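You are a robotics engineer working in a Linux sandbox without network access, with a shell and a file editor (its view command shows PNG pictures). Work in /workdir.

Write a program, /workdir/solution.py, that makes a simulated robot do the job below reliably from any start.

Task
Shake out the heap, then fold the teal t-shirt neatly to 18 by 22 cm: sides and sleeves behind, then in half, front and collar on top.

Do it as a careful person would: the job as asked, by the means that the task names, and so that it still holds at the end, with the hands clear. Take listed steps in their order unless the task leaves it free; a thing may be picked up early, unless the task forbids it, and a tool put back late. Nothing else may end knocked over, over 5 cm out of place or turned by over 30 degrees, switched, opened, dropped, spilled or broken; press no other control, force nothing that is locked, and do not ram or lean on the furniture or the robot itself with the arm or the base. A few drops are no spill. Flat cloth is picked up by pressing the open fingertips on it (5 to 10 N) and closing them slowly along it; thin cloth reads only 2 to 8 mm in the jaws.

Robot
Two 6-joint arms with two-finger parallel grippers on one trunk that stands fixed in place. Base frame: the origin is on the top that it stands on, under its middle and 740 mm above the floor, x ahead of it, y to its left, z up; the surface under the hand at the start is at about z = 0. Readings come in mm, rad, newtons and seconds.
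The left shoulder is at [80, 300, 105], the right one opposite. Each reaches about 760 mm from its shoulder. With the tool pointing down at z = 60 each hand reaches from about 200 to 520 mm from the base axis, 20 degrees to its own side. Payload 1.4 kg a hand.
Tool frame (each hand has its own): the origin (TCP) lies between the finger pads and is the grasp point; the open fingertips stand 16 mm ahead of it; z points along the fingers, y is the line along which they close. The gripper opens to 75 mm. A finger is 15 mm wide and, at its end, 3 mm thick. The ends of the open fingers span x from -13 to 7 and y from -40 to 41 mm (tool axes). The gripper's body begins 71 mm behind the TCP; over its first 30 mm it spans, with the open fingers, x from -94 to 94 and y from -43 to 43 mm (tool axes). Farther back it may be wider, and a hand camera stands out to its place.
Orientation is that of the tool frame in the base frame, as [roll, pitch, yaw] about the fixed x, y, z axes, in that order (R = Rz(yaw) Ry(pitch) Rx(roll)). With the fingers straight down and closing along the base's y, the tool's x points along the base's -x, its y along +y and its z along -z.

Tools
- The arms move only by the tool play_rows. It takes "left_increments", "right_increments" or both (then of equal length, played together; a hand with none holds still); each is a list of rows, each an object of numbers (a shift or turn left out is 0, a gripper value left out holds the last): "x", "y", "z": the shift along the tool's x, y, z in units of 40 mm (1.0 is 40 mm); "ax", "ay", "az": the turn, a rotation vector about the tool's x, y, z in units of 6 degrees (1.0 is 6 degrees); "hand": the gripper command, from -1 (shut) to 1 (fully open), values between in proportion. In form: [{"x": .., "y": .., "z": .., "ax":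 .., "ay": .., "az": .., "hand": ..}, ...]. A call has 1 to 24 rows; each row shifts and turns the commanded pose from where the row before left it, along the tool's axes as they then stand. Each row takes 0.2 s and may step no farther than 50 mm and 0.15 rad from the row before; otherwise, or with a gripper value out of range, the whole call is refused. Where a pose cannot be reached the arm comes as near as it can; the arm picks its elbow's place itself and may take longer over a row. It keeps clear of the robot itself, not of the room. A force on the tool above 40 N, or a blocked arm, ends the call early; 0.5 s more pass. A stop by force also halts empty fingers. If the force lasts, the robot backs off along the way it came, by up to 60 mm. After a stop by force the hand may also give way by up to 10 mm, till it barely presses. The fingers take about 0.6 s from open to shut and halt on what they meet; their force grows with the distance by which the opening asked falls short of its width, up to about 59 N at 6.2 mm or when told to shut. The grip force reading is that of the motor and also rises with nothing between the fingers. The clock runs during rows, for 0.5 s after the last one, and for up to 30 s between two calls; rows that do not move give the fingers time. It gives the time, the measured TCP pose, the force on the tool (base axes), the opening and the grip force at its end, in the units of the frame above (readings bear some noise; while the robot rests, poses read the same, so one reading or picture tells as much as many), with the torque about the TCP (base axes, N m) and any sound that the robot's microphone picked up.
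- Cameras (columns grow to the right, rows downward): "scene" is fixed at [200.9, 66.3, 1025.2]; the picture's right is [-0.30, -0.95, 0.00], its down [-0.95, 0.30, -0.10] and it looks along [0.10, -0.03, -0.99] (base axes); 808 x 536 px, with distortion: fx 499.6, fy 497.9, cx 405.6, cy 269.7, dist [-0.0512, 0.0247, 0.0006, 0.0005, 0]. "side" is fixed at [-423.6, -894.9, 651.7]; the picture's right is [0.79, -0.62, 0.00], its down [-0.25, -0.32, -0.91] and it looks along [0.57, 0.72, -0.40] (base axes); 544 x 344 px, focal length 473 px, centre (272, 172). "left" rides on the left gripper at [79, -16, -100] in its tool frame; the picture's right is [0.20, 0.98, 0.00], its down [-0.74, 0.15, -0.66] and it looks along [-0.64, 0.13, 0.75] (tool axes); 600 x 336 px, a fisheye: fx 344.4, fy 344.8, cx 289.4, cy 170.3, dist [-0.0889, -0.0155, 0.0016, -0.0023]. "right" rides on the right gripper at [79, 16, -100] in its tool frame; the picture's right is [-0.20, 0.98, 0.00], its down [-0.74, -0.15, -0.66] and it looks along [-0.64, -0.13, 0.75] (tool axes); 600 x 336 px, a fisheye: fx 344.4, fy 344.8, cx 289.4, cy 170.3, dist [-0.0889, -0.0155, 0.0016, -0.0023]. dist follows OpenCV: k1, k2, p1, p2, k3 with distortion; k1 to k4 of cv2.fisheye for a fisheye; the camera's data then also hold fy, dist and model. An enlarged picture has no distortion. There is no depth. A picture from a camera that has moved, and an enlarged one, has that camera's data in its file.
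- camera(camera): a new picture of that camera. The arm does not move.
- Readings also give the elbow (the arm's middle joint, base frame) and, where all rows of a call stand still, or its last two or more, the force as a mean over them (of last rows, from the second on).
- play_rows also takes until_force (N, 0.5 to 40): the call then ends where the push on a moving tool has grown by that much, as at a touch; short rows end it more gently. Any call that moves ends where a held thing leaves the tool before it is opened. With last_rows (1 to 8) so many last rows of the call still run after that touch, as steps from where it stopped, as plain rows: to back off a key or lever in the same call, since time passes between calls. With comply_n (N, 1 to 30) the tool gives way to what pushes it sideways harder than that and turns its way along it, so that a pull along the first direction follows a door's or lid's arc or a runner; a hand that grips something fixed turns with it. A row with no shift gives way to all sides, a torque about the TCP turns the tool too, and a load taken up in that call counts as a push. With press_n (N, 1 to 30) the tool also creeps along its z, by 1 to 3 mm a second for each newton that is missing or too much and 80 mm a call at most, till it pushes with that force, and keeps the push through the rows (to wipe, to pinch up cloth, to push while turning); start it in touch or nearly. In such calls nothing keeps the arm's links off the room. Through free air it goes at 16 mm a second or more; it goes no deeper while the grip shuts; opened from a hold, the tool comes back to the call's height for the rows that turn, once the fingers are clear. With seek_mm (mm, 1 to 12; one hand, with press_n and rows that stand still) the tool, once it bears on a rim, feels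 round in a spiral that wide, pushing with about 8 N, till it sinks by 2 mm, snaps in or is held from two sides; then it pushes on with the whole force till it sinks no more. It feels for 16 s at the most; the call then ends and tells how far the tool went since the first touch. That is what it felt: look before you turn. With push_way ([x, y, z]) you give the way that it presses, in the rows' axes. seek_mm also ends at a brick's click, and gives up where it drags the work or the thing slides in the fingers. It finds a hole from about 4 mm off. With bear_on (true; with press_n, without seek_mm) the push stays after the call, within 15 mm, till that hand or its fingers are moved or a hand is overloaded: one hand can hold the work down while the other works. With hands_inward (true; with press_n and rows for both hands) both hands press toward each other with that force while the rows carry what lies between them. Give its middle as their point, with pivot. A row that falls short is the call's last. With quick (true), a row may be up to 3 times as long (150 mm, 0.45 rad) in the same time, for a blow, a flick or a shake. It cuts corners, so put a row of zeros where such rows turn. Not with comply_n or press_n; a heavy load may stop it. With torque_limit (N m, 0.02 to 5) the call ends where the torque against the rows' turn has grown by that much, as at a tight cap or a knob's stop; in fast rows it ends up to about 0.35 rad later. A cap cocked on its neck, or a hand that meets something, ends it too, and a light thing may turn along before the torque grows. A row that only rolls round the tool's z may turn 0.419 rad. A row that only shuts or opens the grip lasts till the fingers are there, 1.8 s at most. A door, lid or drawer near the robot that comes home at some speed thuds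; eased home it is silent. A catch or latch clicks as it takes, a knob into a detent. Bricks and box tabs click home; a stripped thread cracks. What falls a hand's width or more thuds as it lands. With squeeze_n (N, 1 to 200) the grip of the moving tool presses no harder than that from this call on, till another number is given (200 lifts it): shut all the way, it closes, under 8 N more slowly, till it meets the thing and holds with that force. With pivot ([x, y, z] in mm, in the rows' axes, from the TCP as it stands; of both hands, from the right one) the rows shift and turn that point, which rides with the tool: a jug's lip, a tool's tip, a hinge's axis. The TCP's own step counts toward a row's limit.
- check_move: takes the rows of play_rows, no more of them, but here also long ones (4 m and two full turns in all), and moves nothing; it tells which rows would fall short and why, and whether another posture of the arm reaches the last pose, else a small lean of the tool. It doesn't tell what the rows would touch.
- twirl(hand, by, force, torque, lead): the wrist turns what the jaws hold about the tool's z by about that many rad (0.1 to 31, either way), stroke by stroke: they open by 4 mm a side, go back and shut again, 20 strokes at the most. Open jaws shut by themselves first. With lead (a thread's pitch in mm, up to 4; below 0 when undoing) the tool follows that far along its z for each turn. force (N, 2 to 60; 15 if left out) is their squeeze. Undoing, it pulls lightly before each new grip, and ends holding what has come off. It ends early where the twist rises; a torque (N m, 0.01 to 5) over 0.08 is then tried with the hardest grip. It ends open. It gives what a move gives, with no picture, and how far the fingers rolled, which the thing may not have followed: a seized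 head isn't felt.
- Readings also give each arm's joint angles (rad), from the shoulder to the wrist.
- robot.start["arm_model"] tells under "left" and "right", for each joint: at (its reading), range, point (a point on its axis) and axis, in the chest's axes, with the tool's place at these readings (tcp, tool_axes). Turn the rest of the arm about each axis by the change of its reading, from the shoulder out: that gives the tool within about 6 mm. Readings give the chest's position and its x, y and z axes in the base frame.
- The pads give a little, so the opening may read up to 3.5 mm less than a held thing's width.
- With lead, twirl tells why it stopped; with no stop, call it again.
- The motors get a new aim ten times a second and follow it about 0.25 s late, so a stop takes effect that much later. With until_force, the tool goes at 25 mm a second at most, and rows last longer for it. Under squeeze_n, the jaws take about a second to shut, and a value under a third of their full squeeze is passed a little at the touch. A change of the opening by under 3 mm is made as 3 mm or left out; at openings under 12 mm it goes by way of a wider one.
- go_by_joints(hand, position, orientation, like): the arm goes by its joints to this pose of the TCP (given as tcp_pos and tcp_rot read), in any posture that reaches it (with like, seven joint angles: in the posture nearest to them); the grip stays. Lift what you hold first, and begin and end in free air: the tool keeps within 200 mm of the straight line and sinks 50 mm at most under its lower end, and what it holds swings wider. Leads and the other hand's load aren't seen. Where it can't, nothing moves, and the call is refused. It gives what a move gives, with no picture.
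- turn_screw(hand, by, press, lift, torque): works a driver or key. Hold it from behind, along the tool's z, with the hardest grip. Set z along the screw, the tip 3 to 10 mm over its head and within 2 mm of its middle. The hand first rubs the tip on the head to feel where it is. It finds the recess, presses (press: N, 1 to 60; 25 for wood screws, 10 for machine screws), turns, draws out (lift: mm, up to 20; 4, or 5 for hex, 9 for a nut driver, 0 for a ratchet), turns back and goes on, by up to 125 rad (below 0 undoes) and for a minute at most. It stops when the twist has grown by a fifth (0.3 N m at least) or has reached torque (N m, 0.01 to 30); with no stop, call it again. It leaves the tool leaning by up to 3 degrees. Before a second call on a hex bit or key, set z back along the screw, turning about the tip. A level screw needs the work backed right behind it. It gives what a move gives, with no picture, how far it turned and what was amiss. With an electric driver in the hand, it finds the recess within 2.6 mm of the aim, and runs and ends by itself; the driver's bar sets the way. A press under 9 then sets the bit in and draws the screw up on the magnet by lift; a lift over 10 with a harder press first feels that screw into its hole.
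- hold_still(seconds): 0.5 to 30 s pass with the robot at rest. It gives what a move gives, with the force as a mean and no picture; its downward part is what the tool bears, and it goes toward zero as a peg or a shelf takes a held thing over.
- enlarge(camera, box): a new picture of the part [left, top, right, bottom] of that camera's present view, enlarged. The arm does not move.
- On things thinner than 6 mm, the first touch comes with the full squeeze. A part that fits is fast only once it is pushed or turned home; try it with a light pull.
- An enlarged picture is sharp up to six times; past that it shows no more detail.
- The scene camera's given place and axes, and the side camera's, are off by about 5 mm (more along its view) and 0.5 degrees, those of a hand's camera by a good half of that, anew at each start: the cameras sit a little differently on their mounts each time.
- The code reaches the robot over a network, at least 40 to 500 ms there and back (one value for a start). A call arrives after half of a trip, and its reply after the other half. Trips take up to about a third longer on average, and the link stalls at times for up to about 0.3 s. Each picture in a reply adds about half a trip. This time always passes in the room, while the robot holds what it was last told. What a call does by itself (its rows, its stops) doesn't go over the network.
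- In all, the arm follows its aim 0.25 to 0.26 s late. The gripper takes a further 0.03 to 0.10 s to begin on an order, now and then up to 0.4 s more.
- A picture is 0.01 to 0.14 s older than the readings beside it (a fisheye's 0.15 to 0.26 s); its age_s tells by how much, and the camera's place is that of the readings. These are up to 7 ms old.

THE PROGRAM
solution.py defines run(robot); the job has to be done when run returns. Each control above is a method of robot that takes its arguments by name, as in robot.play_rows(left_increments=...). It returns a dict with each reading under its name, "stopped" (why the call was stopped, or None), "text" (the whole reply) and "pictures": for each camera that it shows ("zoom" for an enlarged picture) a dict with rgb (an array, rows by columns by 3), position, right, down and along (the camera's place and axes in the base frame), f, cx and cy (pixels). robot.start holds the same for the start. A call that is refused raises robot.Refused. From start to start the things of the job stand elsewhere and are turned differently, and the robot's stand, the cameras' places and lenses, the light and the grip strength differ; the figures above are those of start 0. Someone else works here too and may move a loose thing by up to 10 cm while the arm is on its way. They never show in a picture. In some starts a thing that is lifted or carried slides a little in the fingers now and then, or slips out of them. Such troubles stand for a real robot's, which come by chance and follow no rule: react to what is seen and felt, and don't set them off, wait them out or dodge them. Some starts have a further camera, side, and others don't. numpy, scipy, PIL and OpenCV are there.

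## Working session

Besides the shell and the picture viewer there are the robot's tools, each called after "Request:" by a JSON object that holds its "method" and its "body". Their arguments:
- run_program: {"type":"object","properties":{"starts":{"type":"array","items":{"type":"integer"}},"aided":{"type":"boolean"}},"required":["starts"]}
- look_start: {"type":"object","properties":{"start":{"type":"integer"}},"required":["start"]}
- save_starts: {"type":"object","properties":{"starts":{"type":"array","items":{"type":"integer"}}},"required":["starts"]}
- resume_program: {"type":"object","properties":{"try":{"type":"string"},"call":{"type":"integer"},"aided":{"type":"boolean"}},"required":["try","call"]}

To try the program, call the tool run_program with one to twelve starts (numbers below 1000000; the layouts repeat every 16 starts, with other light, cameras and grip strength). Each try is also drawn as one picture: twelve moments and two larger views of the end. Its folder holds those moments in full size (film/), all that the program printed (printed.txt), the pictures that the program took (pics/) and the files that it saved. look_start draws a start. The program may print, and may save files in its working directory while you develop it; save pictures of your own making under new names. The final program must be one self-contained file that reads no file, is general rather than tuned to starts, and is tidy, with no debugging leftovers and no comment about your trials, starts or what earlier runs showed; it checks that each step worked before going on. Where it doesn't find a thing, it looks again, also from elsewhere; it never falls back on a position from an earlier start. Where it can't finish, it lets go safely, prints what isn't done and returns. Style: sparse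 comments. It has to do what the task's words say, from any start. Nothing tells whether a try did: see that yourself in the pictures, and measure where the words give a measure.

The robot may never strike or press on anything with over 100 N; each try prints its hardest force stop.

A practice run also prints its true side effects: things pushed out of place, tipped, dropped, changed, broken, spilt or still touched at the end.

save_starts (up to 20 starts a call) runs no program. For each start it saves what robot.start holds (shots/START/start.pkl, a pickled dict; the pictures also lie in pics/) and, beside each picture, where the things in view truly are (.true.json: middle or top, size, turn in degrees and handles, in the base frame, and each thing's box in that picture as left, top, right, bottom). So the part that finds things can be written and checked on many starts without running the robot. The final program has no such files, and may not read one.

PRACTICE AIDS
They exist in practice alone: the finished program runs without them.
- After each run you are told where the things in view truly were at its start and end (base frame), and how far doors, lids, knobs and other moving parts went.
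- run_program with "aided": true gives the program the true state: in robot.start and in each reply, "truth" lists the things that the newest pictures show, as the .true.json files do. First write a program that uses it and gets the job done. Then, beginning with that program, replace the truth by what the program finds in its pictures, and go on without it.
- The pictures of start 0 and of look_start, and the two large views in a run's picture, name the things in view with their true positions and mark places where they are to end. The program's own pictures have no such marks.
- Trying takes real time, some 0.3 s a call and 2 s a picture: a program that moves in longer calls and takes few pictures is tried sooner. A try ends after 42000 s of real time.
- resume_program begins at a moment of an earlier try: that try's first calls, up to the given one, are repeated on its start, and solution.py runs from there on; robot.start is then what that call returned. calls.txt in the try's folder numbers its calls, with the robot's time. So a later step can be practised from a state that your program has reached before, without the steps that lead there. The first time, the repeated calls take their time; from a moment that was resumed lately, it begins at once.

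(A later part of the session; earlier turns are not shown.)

View /tmp/m2.png

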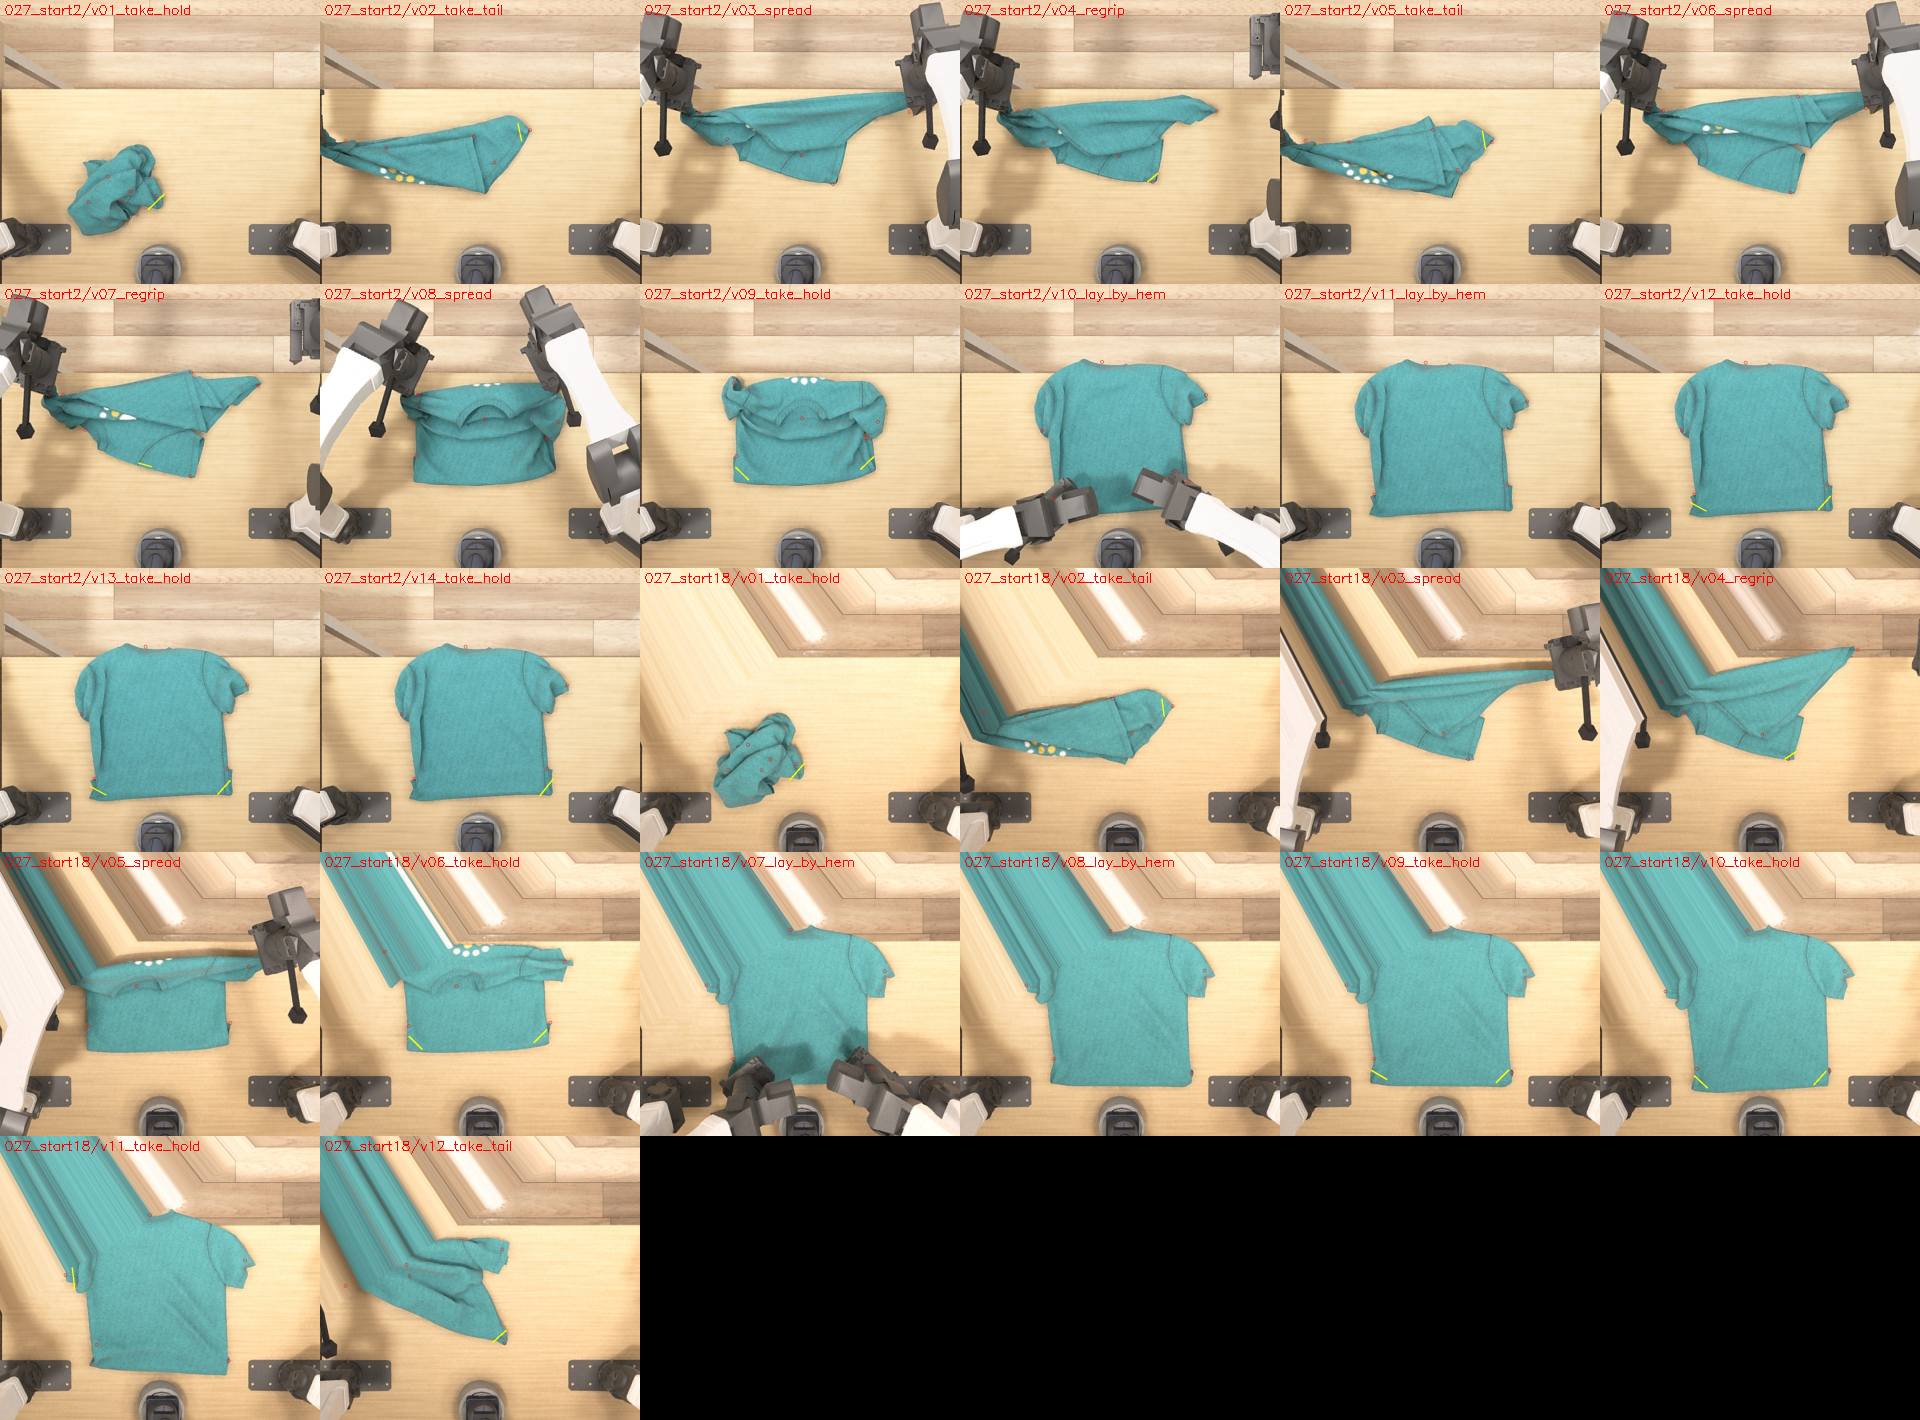

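View /tmp/m3.png

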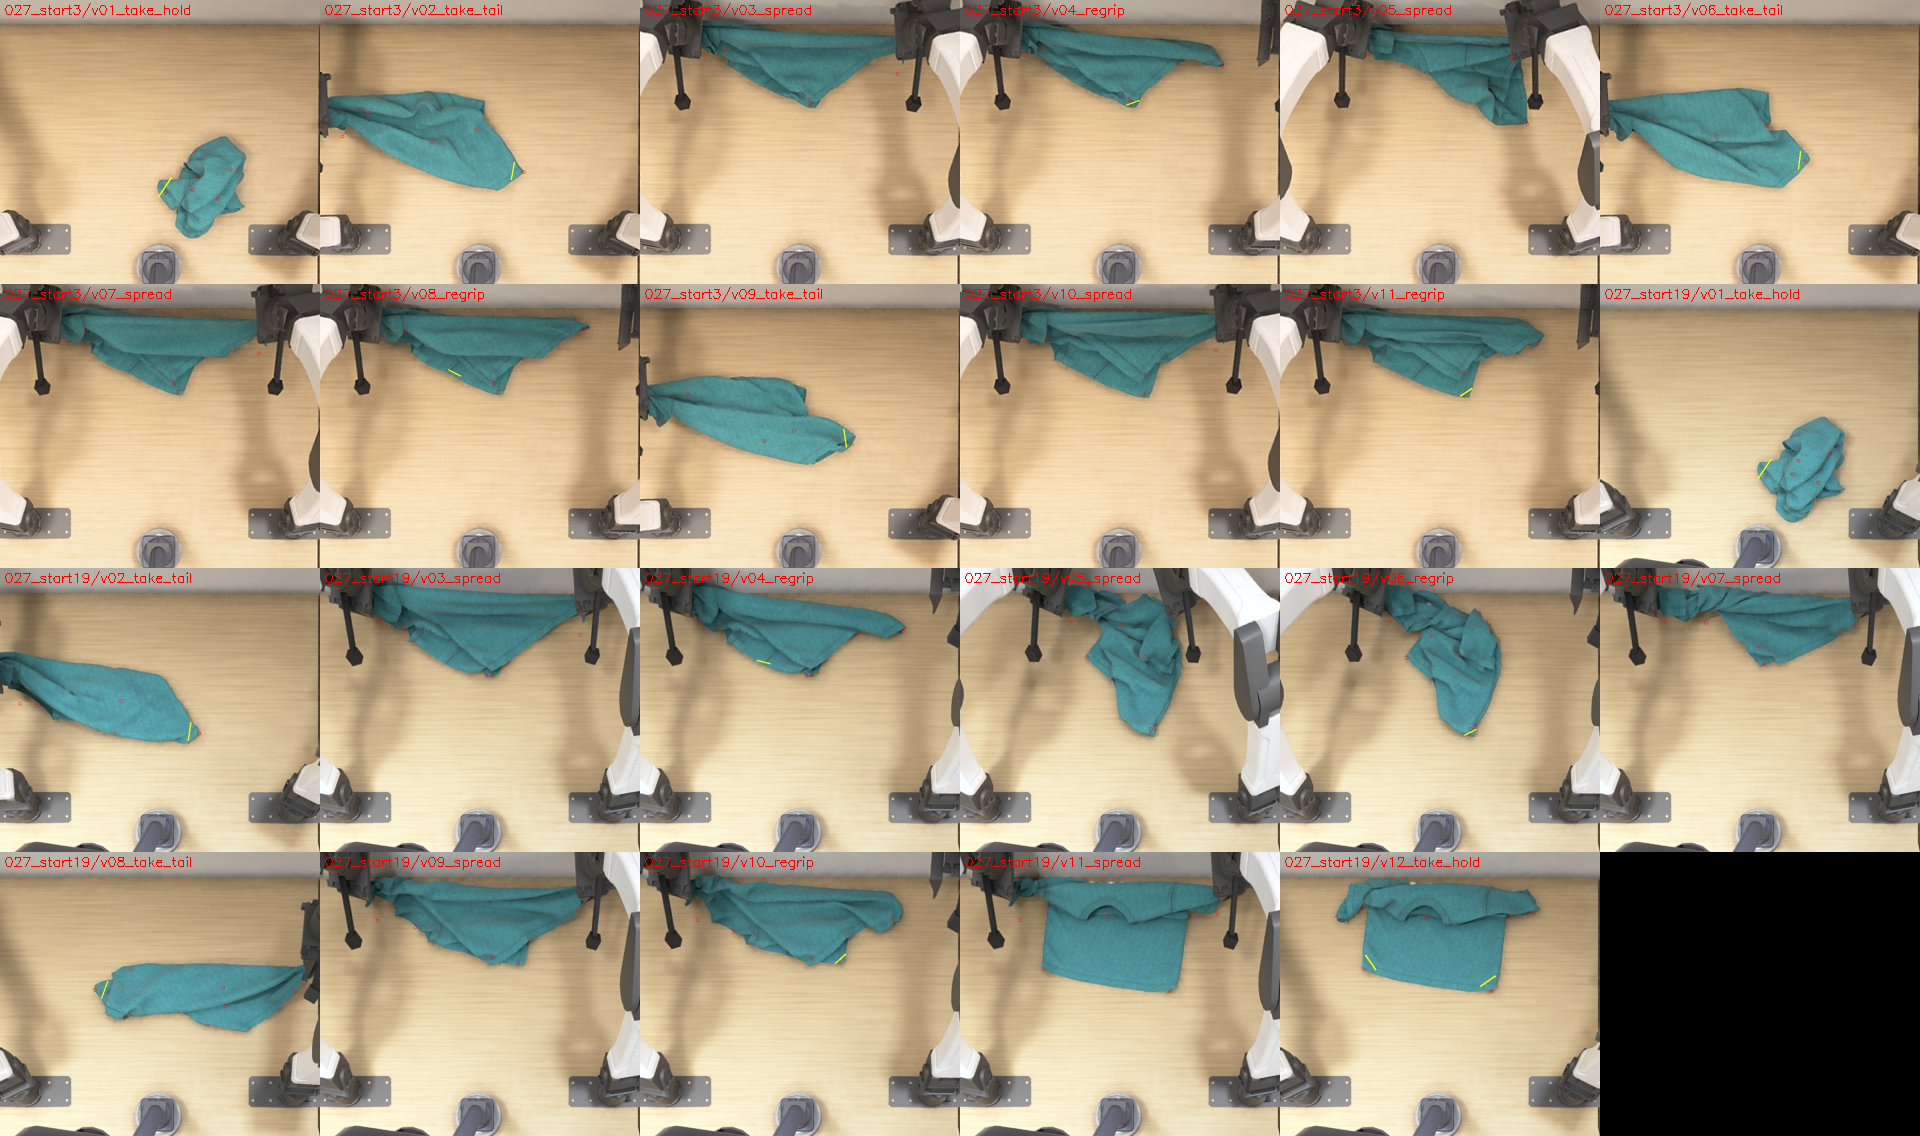

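```bash
cd /workdir; cat dev/part1.py
```

```text
"""Shake out a heaped t-shirt and fold it to 18 by 22 cm, front and collar on top.

Lengths are in mm in the base frame. Poses are those of the fingertips.
"""
import re
from collections import namedtuple

import cv2
import numpy as np
from scipy.spatial.transform import Rotation
from scipy.stats import theilslopes

FOLDED_WIDTH, FOLDED_LENGTH = 180.0, 220.0
STRIP_WIDTH = FOLDED_WIDTH - 4  # the two halves never lie quite flush
SHIRT_LENGTH = 2 * FOLDED_LENGTH - 12
LAST_BEGINNING, LAST_SHAKE = 420.0, 600.0  # seconds on the clock

SIDES = ("left", "right")
SIGN = {"left": 1.0, "right": -1.0}
OTHER = {"left": "right", "right": "left"}
UP = np.array([0.0, 0.0, 1.0])

Pose = namedtuple("Pose", "tip axes gap", defaults=[None])


class Setback(Exception):
    """A step did not work out; the job goes on from what is then seen and felt."""


def unit(vector):
    return np.asarray(vector, float) / max(np.linalg.norm(vector), 1e-9)


def angle(vector):
    return np.arctan2(vector[1], vector[0])


def heading(turn):
    return np.array([np.cos(turn), np.sin(turn)])


def spin(vector):
    return cv2.Rodrigues(np.asarray(vector, float))[0]


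def turn_between(axes, other):
    return Rotation.from_matrix(axes.T @ other).as_rotvec()


def at(xy, z):
    return np.array([xy[0], xy[1], z], float)


def swing(start, end, low, rows):
    """Places and heights of a pinch that turns cloth over; it rises steeply, or the cloth would only slide."""
    high = max(0.45 * (start - end), V["high"])
    turned = (np.pi - np.arcsin(low / high)) * np.arange(1, rows + 1) / rows
    return np.c_[start + (end - start) * (1 - np.cos(turned)) / (1 - np.cos(turned[-1])), high * np.sin(turned)]


def straight(places, values, least=-np.inf, most=np.inf):
    """A line through the credible values, despite strays; level if they lie close together."""
    credible = (values > least) & (values < most)
    places, values = places[credible], values[credible]
    if len(places) < 5:
        return np.poly1d([0.0])
    slope = theilslopes(values, places)[0] if np.ptp(places) > 80 else 0.0
    return np.poly1d([slope, np.median(values - slope * places)])


# ---------------------------------------------------------------- arm geometry

UPPER_ARM, FOREARM, WRIST, ELBOW_BEND = 264.0, 252.3, 74.0, 0.2403
TCP_TO_TIP = np.array([-3.0, 0.0, 16.0])
TIP_TO_WRIST = np.array([-41.0, 0.0, -182.3])
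# Balls round fingertips, fingers, rail, motor and camera, then wrist motor, wrist, elbow and links.
HAND_BALLS = np.array([[0, 0, -12], [-27, 0, -51], [-59, 0, -100], [-41, 0, -156], [82, 0, -116]], float)
RADII = np.array([25, 34, 42, 33, 26, 36, 38, 48] + [36] * 3 + [48] * 3, float)


def shoulder(side):
    return np.array([60.0, 300.0 * SIGN[side], 105.0])


def azimuth(side, point):
    return angle(np.asarray(point)[:2] - shoulder(side)[:2])


def tool_axes(toward, tilt):
    """Fingers tilted from straight down toward a heading; they close level, across it."""
    return spin(UP * toward) @ spin([0.0, np.pi - tilt, 0.0])


def mirrored_axes(side, toward, tilt, roll):
    """Tool axes from degrees as they are for the left hand; the right hand gets their mirror image."""
    toward, tilt, roll = np.radians([toward * SIGN[side], tilt, roll * SIGN[side]])
    return tool_axes(toward, tilt) @ spin(UP * roll)


def posture(side, tip, axes):
    """How far the joints are from their ends, and the centres of the arm's balls."""
    wrist, root, fingers = tip + axes @ TIP_TO_WRIST, shoulder(side), axes[:, 2]
    q1 = azimuth(side, wrist)
    out, across = at(heading(q1), 0), at(heading(q1 + np.pi / 2), 0)
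    pitch = (np.arctan2(fingers @ out, fingers[2]) + 0.4 * np.pi) % (2 * np.pi) - 0.4 * np.pi
    link = out * np.sin(pitch) + UP * np.cos(pitch)
    inner = out * np.cos(pitch) - UP * np.sin(pitch)
    joint = wrist - WRIST * link
    ahead, above = (joint - root) @ out - 20, joint[2] - root[2]
    reach = np.hypot(ahead, above)
    bend = np.arccos(np.clip((reach**2 - UPPER_ARM**2 - FOREARM**2) / (2 * UPPER_ARM * FOREARM), -1, 1))
    q2 = np.arctan2(ahead, above) - np.arctan2(FOREARM * np.sin(bend), UPPER_ARM + FOREARM * np.cos(bend))
    q3 = bend + ELBOW_BEND
    q5 = np.arcsin(np.clip(fingers @ across, -1, 1))
    q6 = np.arctan2(axes[:, 0] @ np.cross(fingers, inner), axes[:, 0] @ inner)
    slack = min((UPPER_ARM + FOREARM - reach) / 150, q2 + 1.536, 2.059 - q2, 3.054 - q3,
                1.536 - abs(pitch - q2 - q3), 1.536 - abs(q5), 2.059 - abs(q6), 2.0 - abs(q1),
                ((wrist - root) @ out - 25) / 150)
    elbow = root + 20 * out + UPPER_ARM * (out * np.sin(q2) + UP * np.cos(q2))
    links = [elbow + np.outer([0.25, 0.5, 0.75], end - elbow) for end in (joint, root + 20 * out)]
    return slack, np.vstack([HAND_BALLS @ axes.T + tip, wrist - 72 * inner, joint, elbow, *links]), q6


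def room(side, tip, axes, wall):
    """Least leeway to joint ends, wall, table, camera post and arm base (rad, or 100 mm)."""
    slack, balls, _ = posture(side, tip, axes)
    x, y, z = balls[:8].T
    gaps = [wall - (balls[1:, 0] + RADII[1:]).max(), wall - tip[0] - 8,
            (balls[2:, 2] - RADII[2:]).min() + 8,
            (np.hypot(x + np.maximum(z - 100, 0) / 2, y) - RADII[:8] - np.interp(z, [60, 90], [50, 32])).min(),
            (np.hypot(*(balls - shoulder(side))[:8, :2].T) - RADII[:8])[z < 170].min(initial=999) - 65,
            np.hypot(*(tip - shoulder(side))[:2]) - 125]
    return min(slack, min(gaps) / 100)


def between(balls, others):
    return (np.linalg.norm(balls[:, None] - others, axis=2) - RADII[:, None] - RADII).min()


def leant(side, tip, axes, wall, need):
    """The axes, leant in the arm's plane as little as gives the leeway needed."""
    hinge = at(heading(azimuth(side, tip) - np.pi / 2), 0)
    best, most = axes, -np.inf
    for lean in sorted(np.arange(-0.8, 2.2, 0.04), key=abs):
        tried = spin(hinge * lean) @ axes
        leeway = room(side, tip, tried, wall)
        if leeway >= need:
            return tried
        if leeway > most + 0.004:
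            best, most = tried, leeway
    return best


def pinch_axes(side, xy, closing, wall, other_arm):
    """Best axes for a pinch that closes along about this heading, or None if out of reach."""
    tip, best, least = at(xy, 0), None, np.inf
    for off in np.linspace(-0.5, 0.5, 5):
        for toward in (closing + off - np.pi / 2, closing + off + np.pi / 2):
            for tilt in np.radians([0, 7, 14, 21, 28, 34, -7, -14, -21, -28]):
                axes = tool_axes(toward, tilt)
                _, balls, roll = posture(side, tip, axes)
                cost = abs(tilt) + 0.15 * abs(roll) + 1.5 * abs(off)
                if cost > least:
                    continue
                leeway = min(room(side, tip, axes, wall), posture(side, tip + 40 * UP, axes)[0],
                             between(balls, other_arm) / 200)
                cost += 20 * max(0.0, 0.12 - leeway)
                if leeway > 0.02 and cost < least:
                    best, least = axes, cost
    return best


# ---------------------------------------------------------------- moving

class Arms:
    """Plays way points as rows and keeps track of the commanded poses."""

    def __init__(self, robot, wall):
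        self.robot, self.state, self.wall = robot, robot.start, wall
        self.aim = {side: self.pose(side) for side in SIDES}

    def pose(self, side):
        axes = Rotation.from_euler("xyz", self.state[side + "_tcp_rot"]).as_matrix()
        return Pose(np.array(self.state[side + "_tcp_pos"]) + axes @ TCP_TO_TIP, axes)

    def tip(self, side):
        return self.pose(side).tip

    def lag(self, side):
        return self.aim[side].tip - self.tip(side)

    def swivel_lag(self, side):
        """The part of the lag that comes from friction in the first joint; it lasts through a descent."""
        across = at(heading(azimuth(side, self.tip(side)) + np.pi / 2), 0)
        return across * np.clip(self.lag(side) @ across, -14, 14)

    def balls(self, side):
        return posture(side, *self.pose(side)[:2])[1]

    def holds(self, side):
        return 0.3 < self.state[side + "_opening"] < 20

    def free(self, side, tip, gap=None, tilt=0.0):
        """A pose with the fingers in the arm's plane, as near to this tilt as it can hold them there."""
        tip = np.array(tip, float)
        return Pose(tip, leant(side, tip, tool_axes(azimuth(side, tip), tilt), self.wall, 0.1), gap)

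    def like(self, side, tip, axes=None, gap=None):
        """A pose with the given or present axes, leant only if the place calls for it."""
        tip = np.array(tip, float)
        return Pose(tip, leant(side, tip, self.aim[side].axes if axes is None else axes, self.wall, 0.02), gap)

    def parked(self, side, gap=None):
        return self.free(side, [290, 410 * SIGN[side], 165], gap)

    def pair(self, x, half_span, z, **pace):
        return dict({side: self.free(side, [x, half_span * SIGN[side], z]) for side in SIDES}, **pace)

    def path(self, steps):
        """Poses row by row. A step holds a pose per side, and "rows" or "pace" in mm a row."""
        sides = [side for side in SIDES if any(side in step for step in steps)]
        poses = {side: [self.aim[side]] for side in sides}
        for step in steps:
            legs, rows = {}, 1
            for side in sides:
                start = poses[side][-1]._replace(gap=None)
                end = step.get(side, start)
                # Turns are taken relative to the arm's plane, so the wrist never goes the long way round.
                first, last = (spin(-UP * azimuth(side, pose.tip)) @ pose.axes for pose in (start, end))
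                legs[side] = start, end, first, turn_between(first, last)
                turn = max(np.linalg.norm(legs[side][3]), np.linalg.norm(turn_between(start.axes, end.axes)))
                rows = max(rows, np.linalg.norm(end.tip - start.tip) / step.get("pace", 70), turn / 0.24)
            rows = step.get("rows") or int(np.ceil(rows))
            for side, (start, end, first, turn) in legs.items():
                for share in np.arange(1, rows) / rows:
                    tip = start.tip + (end.tip - start.tip) * share
                    axes = spin(UP * azimuth(side, tip)) @ first @ spin(turn * share)
                    poses[side].append(self.like(side, tip, axes, end.gap) if side in step else start)
                poses[side].append(end)
        return {side: row_poses[1:] for side, row_poses in poses.items()}

    @staticmethod
    def row(start, end, longest=148.0, widest=0.44):
        """A row from one pose toward another, the pose it ends in, and whether it needs haste."""
        turn = turn_between(start.axes, end.axes)
        turn *= min(1, widest / (np.linalg.norm(turn) + 1e-9))
        axes, tcp = start.axes @ spin(turn), start.tip - start.axes @ TCP_TO_TIP
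        shift = start.axes.T @ (end.tip - axes @ TCP_TO_TIP - tcp)
        shift *= min(1, longest / (np.linalg.norm(shift) + 1e-9))
        row = dict(zip(("x", "y", "z", "ax", "ay", "az"), np.r_[shift / 40, np.degrees(turn) / 6].tolist()))
        if end.gap is not None:
            row["hand"] = end.gap / 37.5 - 1
        quick = np.linalg.norm(shift) > 49.5 or np.linalg.norm(turn) > 0.148
        return row, Pose(tcp + start.axes @ shift + axes @ TCP_TO_TIP, axes), bool(quick)

    def reaches(self, *steps):
        """Asks the robot whether it can go through the steps."""
        rows = {}
        for side, poses in self.path(steps).items():
            poses = [self.aim[side]] + poses[::-(len(poses) // 24 + 1)][::-1]
            rows[side + "_increments"] = [self.row(*leg, 999, 9)[0] for leg in zip(poses, poses[1:])]
        return "fall short" not in self.robot.check_move(**rows)["text"]

    def move(self, *steps, holding=()):
        """Go through the steps; raises Setback if stopped, short of the end, or empty-handed."""
        path = self.path(steps)
        for first in range(0, len(next(iter(path.values()))), 24):
            rows, quick, before = {side + "_increments": [] for side in path}, False, dict(self.aim)
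            for side, poses in path.items():
                for pose in poses[first:first + 24]:
                    row, self.aim[side], long = self.row(self.aim[side], pose)
                    rows[side + "_increments"].append(row)
                    quick |= long
            try:
                self.state = self.robot.play_rows(quick=quick, **rows)
            except self.robot.Refused as refusal:
                self.aim = before
                raise Setback(f"a move was refused: {refusal}")
            short = re.search(r"(left|right) hand out of reach\D*(\d+)", self.state["text"])
            if self.state["stopped"] or short:
                for side, poses in path.items():
                    played = short and side != short[1] and not self.state["stopped"]
                    self.aim[side] = poses[first + int(short[2]) - 1]._replace(gap=None) if played else self.pose(side)
                if any(np.linalg.norm(self.aim[side].tip - poses[-1].tip) > 25 for side, poses in path.items()) or not short:
                    raise Setback(f"a move ended early: {self.state['stopped'] or short[0]}")
        for side in holding:
            if not self.holds(side):
                raise Setback(f"the {side} hand holds no cloth")


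# ---------------------------------------------------------------- seeing

CORNER = np.array([-40.0, -520.0])  # place of the top view's first pixel; a pixel is 1 mm
VIEW_SHAPE = (700, 1040)
CLOTH_HEIGHT = 5.0


def disc(radius):
    return cv2.getStructuringElement(cv2.MORPH_ELLIPSE, (2 * radius + 1, 2 * radius + 1))


def project(picture, points):
    rays = (points - picture["position"]) @ np.array([picture["right"], picture["down"], picture["along"]]).T
    x, y = rays[..., 0] / rays[..., 2], rays[..., 1] / rays[..., 2]
    k1, k2, p1, p2, k3 = picture.get("dist", np.zeros(5))
    r2 = x * x + y * y
    gain = 1 + r2 * (k1 + r2 * (k2 + r2 * k3))
    x, y = x * gain + 2 * p1 * x * y + p2 * (r2 + 2 * x * x), y * gain + p1 * (r2 + 2 * y * y) + 2 * p2 * x * y
    return np.dstack([picture["cx"] + picture["f"] * x,
                      picture["cy"] + picture.get("fy", picture["f"]) * y]).astype(np.float32)


class Overhead:
    """Turns the scene camera's pictures into top views, set right by the arms' base plates."""

    def __init__(self, picture):
        self.eye = np.array(picture["position"])
        self.set_up(picture, 0, 1)
        grey = self.top_view(picture).mean(axis=2, dtype=np.float32)
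        plates = [found for found in (self.find_plate(grey, SIGN[side]) for side in SIDES) if found]
        if plates:
            (true, seen), (true_2, seen_2) = plates[0], plates[-1]
            scale = (seen - seen_2) / (true - true_2) if len(plates) == 2 else 1
            self.set_up(picture, seen - true * scale, scale)
        self.table_edge = self.find_edge(self.top_view(picture))
< truncated lines 327-361 >
...:
    """The shirt's silhouette in a top view, and what the arms hide."""

    def __init__(self, overhead, picture, arms):
        self.top = overhead.top_view(picture)
        red, green, _ = cv2.split(cv2.GaussianBlur(np.float32(self.top), (0, 0), 1.0))
        teal = self.teal = np.uint8(((green - red) / (green + red + 20) > 0.13) & overhead.covered)
        outlines = cv2.findContours(cv2.morphologyEx(teal, cv2.MORPH_OPEN, disc(2)),
                                    cv2.RETR_EXTERNAL, cv2.CHAIN_APPROX_NONE)[0]
        outlines = sorted((line for line in outlines if cv2.contourArea(line) > 1500), key=cv2.contourArea)
        self.cloth = cv2.drawContours(np.zeros_like(teal), outlines, -1, 1, cv2.FILLED)
        self.points = np.argwhere(self.cloth) + CORNER
        self.outline = np.vstack([np.zeros((0, 2))] + [line[:, 0, ::-1] for line in outlines]) + CORNER
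        self.print_area = int((cv2.erode(self.cloth, disc(6)) > teal).sum())

        hidden = np.uint8(~overhead.covered)
        for side in SIDES:
            balls = np.vstack([arms.balls(side)[:8], shoulder(side)])
            gain = (overhead.eye[2] - CLOTH_HEIGHT) / (overhead.eye[2] - balls[:, 2])
            pixels = (overhead.eye[:2] + (balls - overhead.eye)[:, :2] * gain[:, None] - CORNER)[:, ::-1]
            for a, b, radius in ((0, 1, 22), (1, 2, 45), (2, 3, 40), (4, 4, 28), (3, 5, 38), (3, 6, 38),
                                 (6, 7, 40), (7, 7, 55), (7, 8, 42)):
                cv2.line(hidden, *(tuple(map(int, pixels[end])) for end in (a, b)), 1, int(2 * radius * gain[b]))
        self.hidden = hidden > self.cloth
        self.in_view = self.sample(cv2.dilate(np.uint8(self.hidden), disc(5)), self.outline) == 0
        self.table_edge = overhead.table_edge
        self.overhangs = self.points[:, 0].max(initial=0) > self.table_edge - 8

    @staticmethod
    def sample(image, points):
        index = np.clip(np.round(points - CORNER).astype(int), 0, np.array(VIEW_SHAPE) - 1)
        return image[index[..., 0], index[..., 1]]

    def inward(self, place):
        return unit(self.points[np.hypot(*(self.points - place).T) < 45].mean(axis=0) - place)

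    def corners(self, merit, depth):
        """Pinch places and closing headings at the outline's points of most merit, best first."""
        merit = merit - 1000.0 * ~self.in_view
        for _ in range(6):
            place = self.outline[merit.argmax()]
            inward = self.inward(place)
            yield place + depth * inward, angle(inward) + np.pi / 2
            merit = np.where(np.hypot(*(self.outline - place).T) < 70, -np.inf, merit)

    def sharpness(self, scale=15):
        return 0.5 - self.sample(cv2.GaussianBlur(np.float32(self.cloth), (0, 0), scale), self.outline)

    def lobes(self, shun=None):
        """Parts that stick out of the heap and are wide enough to pinch by themselves."""
        bulk = cv2.morphologyEx(self.cloth, cv2.MORPH_OPEN, disc(48))
        wide = cv2.dilate(cv2.morphologyEx(self.cloth, cv2.MORPH_OPEN, disc(14)), disc(2))
        if bulk.any():
            merit = self.sample(cv2.distanceTransform(1 - bulk, cv2.DIST_L2, 5), self.outline)
        else:
            merit = np.hypot(*(self.outline - self.points.mean(axis=0)).T)
        merit = (merit + 150 * self.sharpness()) * self.sample(wide, self.outline)
        if shun is not None:
            merit = merit - 500 * (np.hypot(*(self.outline - shun[:2]).T) < 100)
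        return self.corners(merit, 15)

    def tail(self, hand):
        merit = np.hypot(*(self.outline - hand[:2]).T) + 150 * self.sharpness()
        return next(self.corners(merit, 21))

    def hanging_corners(self, hand, other):
        """Corners of the cloth that trails from two hands, those on the first hand's side favoured."""
        along = unit(hand[:2] - other[:2])
        offset = self.outline - (hand[:2] + other[:2]) / 2
        depth = abs(offset @ [along[1], -along[0]])
        merit = depth + 0.1 * offset @ along + 600 * self.sharpness(18)
        return self.corners(merit - 300 * (depth < 0.55 * depth.max()), 10)

    def edge_beside(self, corner, toward):
        """A pinch on the very edge, a hand's width from a corner."""
        away = abs(np.hypot(*(self.outline - corner).T) - 108)
        return next(self.corners(-np.hypot(*(self.outline - toward[:2]).T) - 10 * away, 6))

    def square_end(self):
        """Left and right corner of a hem-like square end that faces the robot, and how well it fits."""
        signs = np.where(self.cloth, 1.0, -1.0) * ~self.hidden
        signs = np.pad(np.float32(signs[::4, ::4]), 50)
        x, y = 4.0 * np.mgrid[-50:51, -50:51]
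        best = (-1.0, None)
        for turn in np.radians(np.arange(-40, 41, 2.5)):
            ahead, across = heading(turn), heading(turn + np.pi / 2)
            deep, wide = x * ahead[0] + y * ahead[1], abs(x * across[0] + y * across[1])
            for half in (135, 143, 151, 159):
                inside = np.minimum(deep, half - wide)
                pattern = np.float32(np.sign(inside) * (abs(abs(inside) - 12) < 8) * (deep < 110))
                match = cv2.matchTemplate(signs, pattern / abs(pattern).sum(), cv2.TM_CCORR)
                if match.max() > best[0]:
                    middle = 4 * np.array(np.unravel_index(match.argmax(), match.shape)) + CORNER
                    best = match.max(), {side: middle + SIGN[side] * half * across for side in SIDES}
        return best[1], best[0]

    def extreme(self, near, radius, way):
        """The outline's point farthest along a way within a circle, or the circle's centre."""
        points = self.outline[np.hypot(*(self.outline - near).T) < radius]
        if not len(points):
            return near
        return points[points @ way > (points @ way).max() - 1.5].mean(axis=0)

    def neck(self, near):
        """The middle between the collar's two points."""
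        return np.mean([self.extreme(near + [0, 65 * sign], 60, unit([1, 0.2 * sign])) for sign in SIGN.values()], axis=0)

    def border(self, origin, along, outward, first, last):
        """Stations along a line and how far out the cloth reaches there; hidden ones are left out."""
        s, out = (self.outline - origin) @ along, (self.outline - origin) @ outward
        bands = (np.flatnonzero(abs(s - station) < 3) for station in np.arange(first, last, 6))
        found = np.array([band[out[band].argmax()] for band in bands if len(band)], int)
        found = found[self.in_view[found]]
        return s[found], out[found]

    def packet(self):
        """Area of the silhouette's hull, and of the print that shows well inside it."""
        hull = cv2.convexHull(np.int32(self.outline - CORNER)[:, ::-1].copy())
        inside = cv2.fillConvexPoly(np.zeros_like(self.teal), hull, 1)
        return inside.sum(), (cv2.erode(inside, disc(15)) > self.teal).sum()

    def differs(self, earlier):
        return cv2.erode(np.uint8((self.cloth > earlier.cloth) & ~earlier.hidden), disc(5)).sum() > 400


class Frame:
    """Axes of the shirt lying lengthwise: s from the hem toward the collar, v to the left."""

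    def __init__(self, view, folded=(), half_width=None):
        near, far = view.points[:, 0].min(initial=999), view.points[:, 0].max(initial=0)
        if far - near < 200:
            raise Setback("the shirt does not lie lengthwise")
        self.origin, self.along, self.across = np.array([near, 0.0]), heading(0), heading(np.pi / 2)
        edges = {side: SIGN[side] * straight(*self.side(view, side, 380 if side in folded else 220)) for side in SIDES}
        middle = (edges["left"] + edges["right"]) / 2
        if len(folded) == 1:
            middle = edges[OTHER[folded[0]]] + SIGN[folded[0]] * half_width
        waist, neck = self.world(110, middle(110)), self.world(far - near, middle(far - near))
        if len(folded) < 2 and not view.overhangs:
            neck = view.neck(neck)
        self.origin, self.along = waist, unit(neck - waist)
        self.across = heading(angle(self.along) + np.pi / 2)
        self.origin = self.world(-straight(*self.end(view, -1))(0), 0)
        s, v = self.local(view.points).T
        self.length = SHIRT_LENGTH if view.overhangs else s[abs(v) < 70].max(initial=0)

    def local(self, points):
        return (points - self.origin) @ np.array([self.along, self.across]).T

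    def world(self, s, v):
        return self.origin + s * self.along + v * self.across

    def side(self, view, side, last, first=25):
        return view.border(self.origin, self.along, self.across * SIGN[side], first, last)

    def end(self, view, sign):
        return view.border(self.origin, self.across, self.along * sign, -66, 67)

    def reach(self, view, side, s):
        """How far the cloth reaches to one side at a station."""
        out = self.side(view, side, s + 7, s - 6)[1]
        if not len(out):
            raise Setback("the shirt's edge is not to be seen")
        return out.max()


# ---------------------------------------------------------------- folds

class SideFold:
    """One hand turns the sleeve over while the other comes across and turns the edge near the hem.

    Places are pairs of distance from the shirt's middle and height.
    """

    POSTURES = (45, 17, -41), (45, 13, -45), (60, 12, -41), (75, 8, -35), (92, 0, -33)
    # Depths of the two pinches, and tilt of the crossing hand, whose outer finger has to scrape the table.
    PINCHES = (5, 8, -5), (11, 7, -12), (16, 13, 2)

    def __init__(self, arms, view, frame, side, posture):
        self.arms, self.frame, self.side, self.helper = arms, frame, side, OTHER[side]
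        near, self.lean, self.toward = posture
        self.station = {side: min(frame.length - 125, view.table_edge - 25 - frame.origin[0]), self.helper: near}
        edge = {hand: frame.reach(view, side, s) for hand, s in self.station.items()}
        self.grips = [self.step({hand: (edge[hand] - depth, 0) for hand, depth in zip((side, self.helper), depths)}, tilt / 45, 36)
                      for *depths, tilt in self.PINCHES]

        # The second crease makes up for the first. The bunched sleeve takes up some cloth.
        opposite = straight(*frame.side(view, self.helper, frame.length - 45), most=115)
        line = {hand: np.clip(STRIP_WIDTH - opposite(s), 80, 92) if opposite(s) > 50 else STRIP_WIDTH / 2
                for hand, s in self.station.items()}
        print("   edge", edge, "line", line)
        self.arcs = {}
        for hand, taken_up, low in ((side, V["extra"][0], 25), (self.helper, V["extra"][1], 28)):
            start = edge[hand] - 13
            self.arcs[hand] = swing(start, min(2 * line[hand] - start + taken_up, start - 84), low, 9)
        self.end = {hand: arc[-1] for hand, arc in self.arcs.items()}

    def step(self, places, share=1, gap=None, **pace):
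        sign, turn = SIGN[self.side], spin(UP * angle(self.frame.along))
        axes = {self.side: spin([sign * 0.14 * share, 0, 0]) @ mirrored_axes(self.side, self.toward, 12, 0),
                self.helper: spin([0, np.radians(self.lean), 0]) @ mirrored_axes(self.helper, -90, 45 * share, -90)}
        return dict({hand: self.arms.like(hand, at(self.frame.world(self.station[hand], v * sign), z), turn @ axes[hand], gap)
                     for hand, (v, z) in places.items()}, **pace)

    def carry(self):
        return [self.step({hand: self.arcs[hand][row] for hand in SIDES}, (row + 1) / 9) for row in range(9)]

    def leave(self):
        """The fingers open a little and slide out inward, clear of the layer below."""
        sleeve, hem = self.end[self.side], self.end[self.helper]
        return [self.step(self.end, gap=28),
                self.step({self.side: sleeve + (-35, 0), self.helper: hem + (-28, 6)}, pace=15),
                self.step({self.side: (sleeve[0] + 10, 100), self.helper: (-100, 90)})]


class HalfFold:
    """Both hands carry the shoulders' corners to the hem, low, so that the sleeves stay in.

    Places are pairs of distance from the hem and height.
    """

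    POSTURES = (-80, 26, 15), (-70, 26, 8), (-55, 28, 0), (-55, 16, 0), (-50, 4, 0)
    GRIP = -45, 33, 0

    def __init__(self, arms, frame, posture, short):
        self.arms, self.frame, self.posture = arms, frame, np.array(posture)
        self.held = {side: frame.local(arms.tip(side)[:2]) for side in SIDES}
        self.half_span = (self.held["left"][1] - self.held["right"][1]) / 2
        self.end = {side: np.array([2 * FOLDED_LENGTH + short - s, 18]) for side, (s, _) in self.held.items()}

    @classmethod
    def grip(cls, arms, frame, places):
        return {side: arms.like(side, at(place, 0), spin(UP * angle(frame.along)) @ mirrored_axes(side, *cls.GRIP), 36)
                for side, place in places.items()}

    @staticmethod
    def shoulders(view, frame, depth):
        places = {}
        for side in SIDES:
            out = SIGN[side] * frame.across
            corner = view.extreme(frame.world(frame.length - 20, SIGN[side] * STRIP_WIDTH / 2), 45, unit(frame.along + 2 * out))
            places[side] = corner - depth * unit(frame.along + out)
        return places

    def step(self, places, share=1, gap=None, **pace):
        poses = {}
        for side, (s, z) in places.items():
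            place = self.frame.world(s, self.held[side][1] * (1 - share) + SIGN[side] * self.half_span * share)
            # Near its own base a hand has to stand more upright.
            posture = self.posture - (0, np.clip(0.4 * (SIGN[side] * place[1] - 75), 0, self.posture[1]), 0)
            toward, tilt, lean = self.GRIP + (posture - self.GRIP) * share
            axes = spin([0, -np.radians(lean), 0]) @ mirrored_axes(side, toward, tilt, 0)
            poses[side] = self.arms.like(side, at(place, z), spin(UP * angle(self.frame.along) * (1 - share)) @ axes, gap)
        return dict(poses, **pace)

    def carry(self):
        return [self.step({side: (self.held[side][0] - 64, 80) for side in SIDES}, 0.2, pace=30),
                self.step({side: self.end[side] + (87, 62) for side in SIDES}, 0.8, pace=30),
                self.step(self.end, pace=20)]

    def pleat(self, way):
        """From a hold halfway along the strip, lays its lower part in a pleat that shortens it."""
        self.end = {side: np.array([s - way, 34]) for side, (s, _) in self.held.items()}
        return [self.step({side: (s - 0.3 * way, 62) for side, (s, _) in self.held.items()}, 0.3, pace=20),
                self.step({side: self.end[side] + (10, 22) for side in SIDES}, 0.9, pace=20), self.step(self.end, pace=20)]

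    def leave(self, slide=-22):
        end = self.end
        return [self.step(end, gap=22), self.step({side: end[side] + (slide, -3) for side in SIDES}, pace=12),
                {side: self.arms.like(side, [self.frame.world(end[side][0], 0)[0], 110 * SIGN[side], 90],
                                      mirrored_axes(side, -55, 18, 0)) for side in SIDES},
                self.arms.pair(230, 220, 120)]
```

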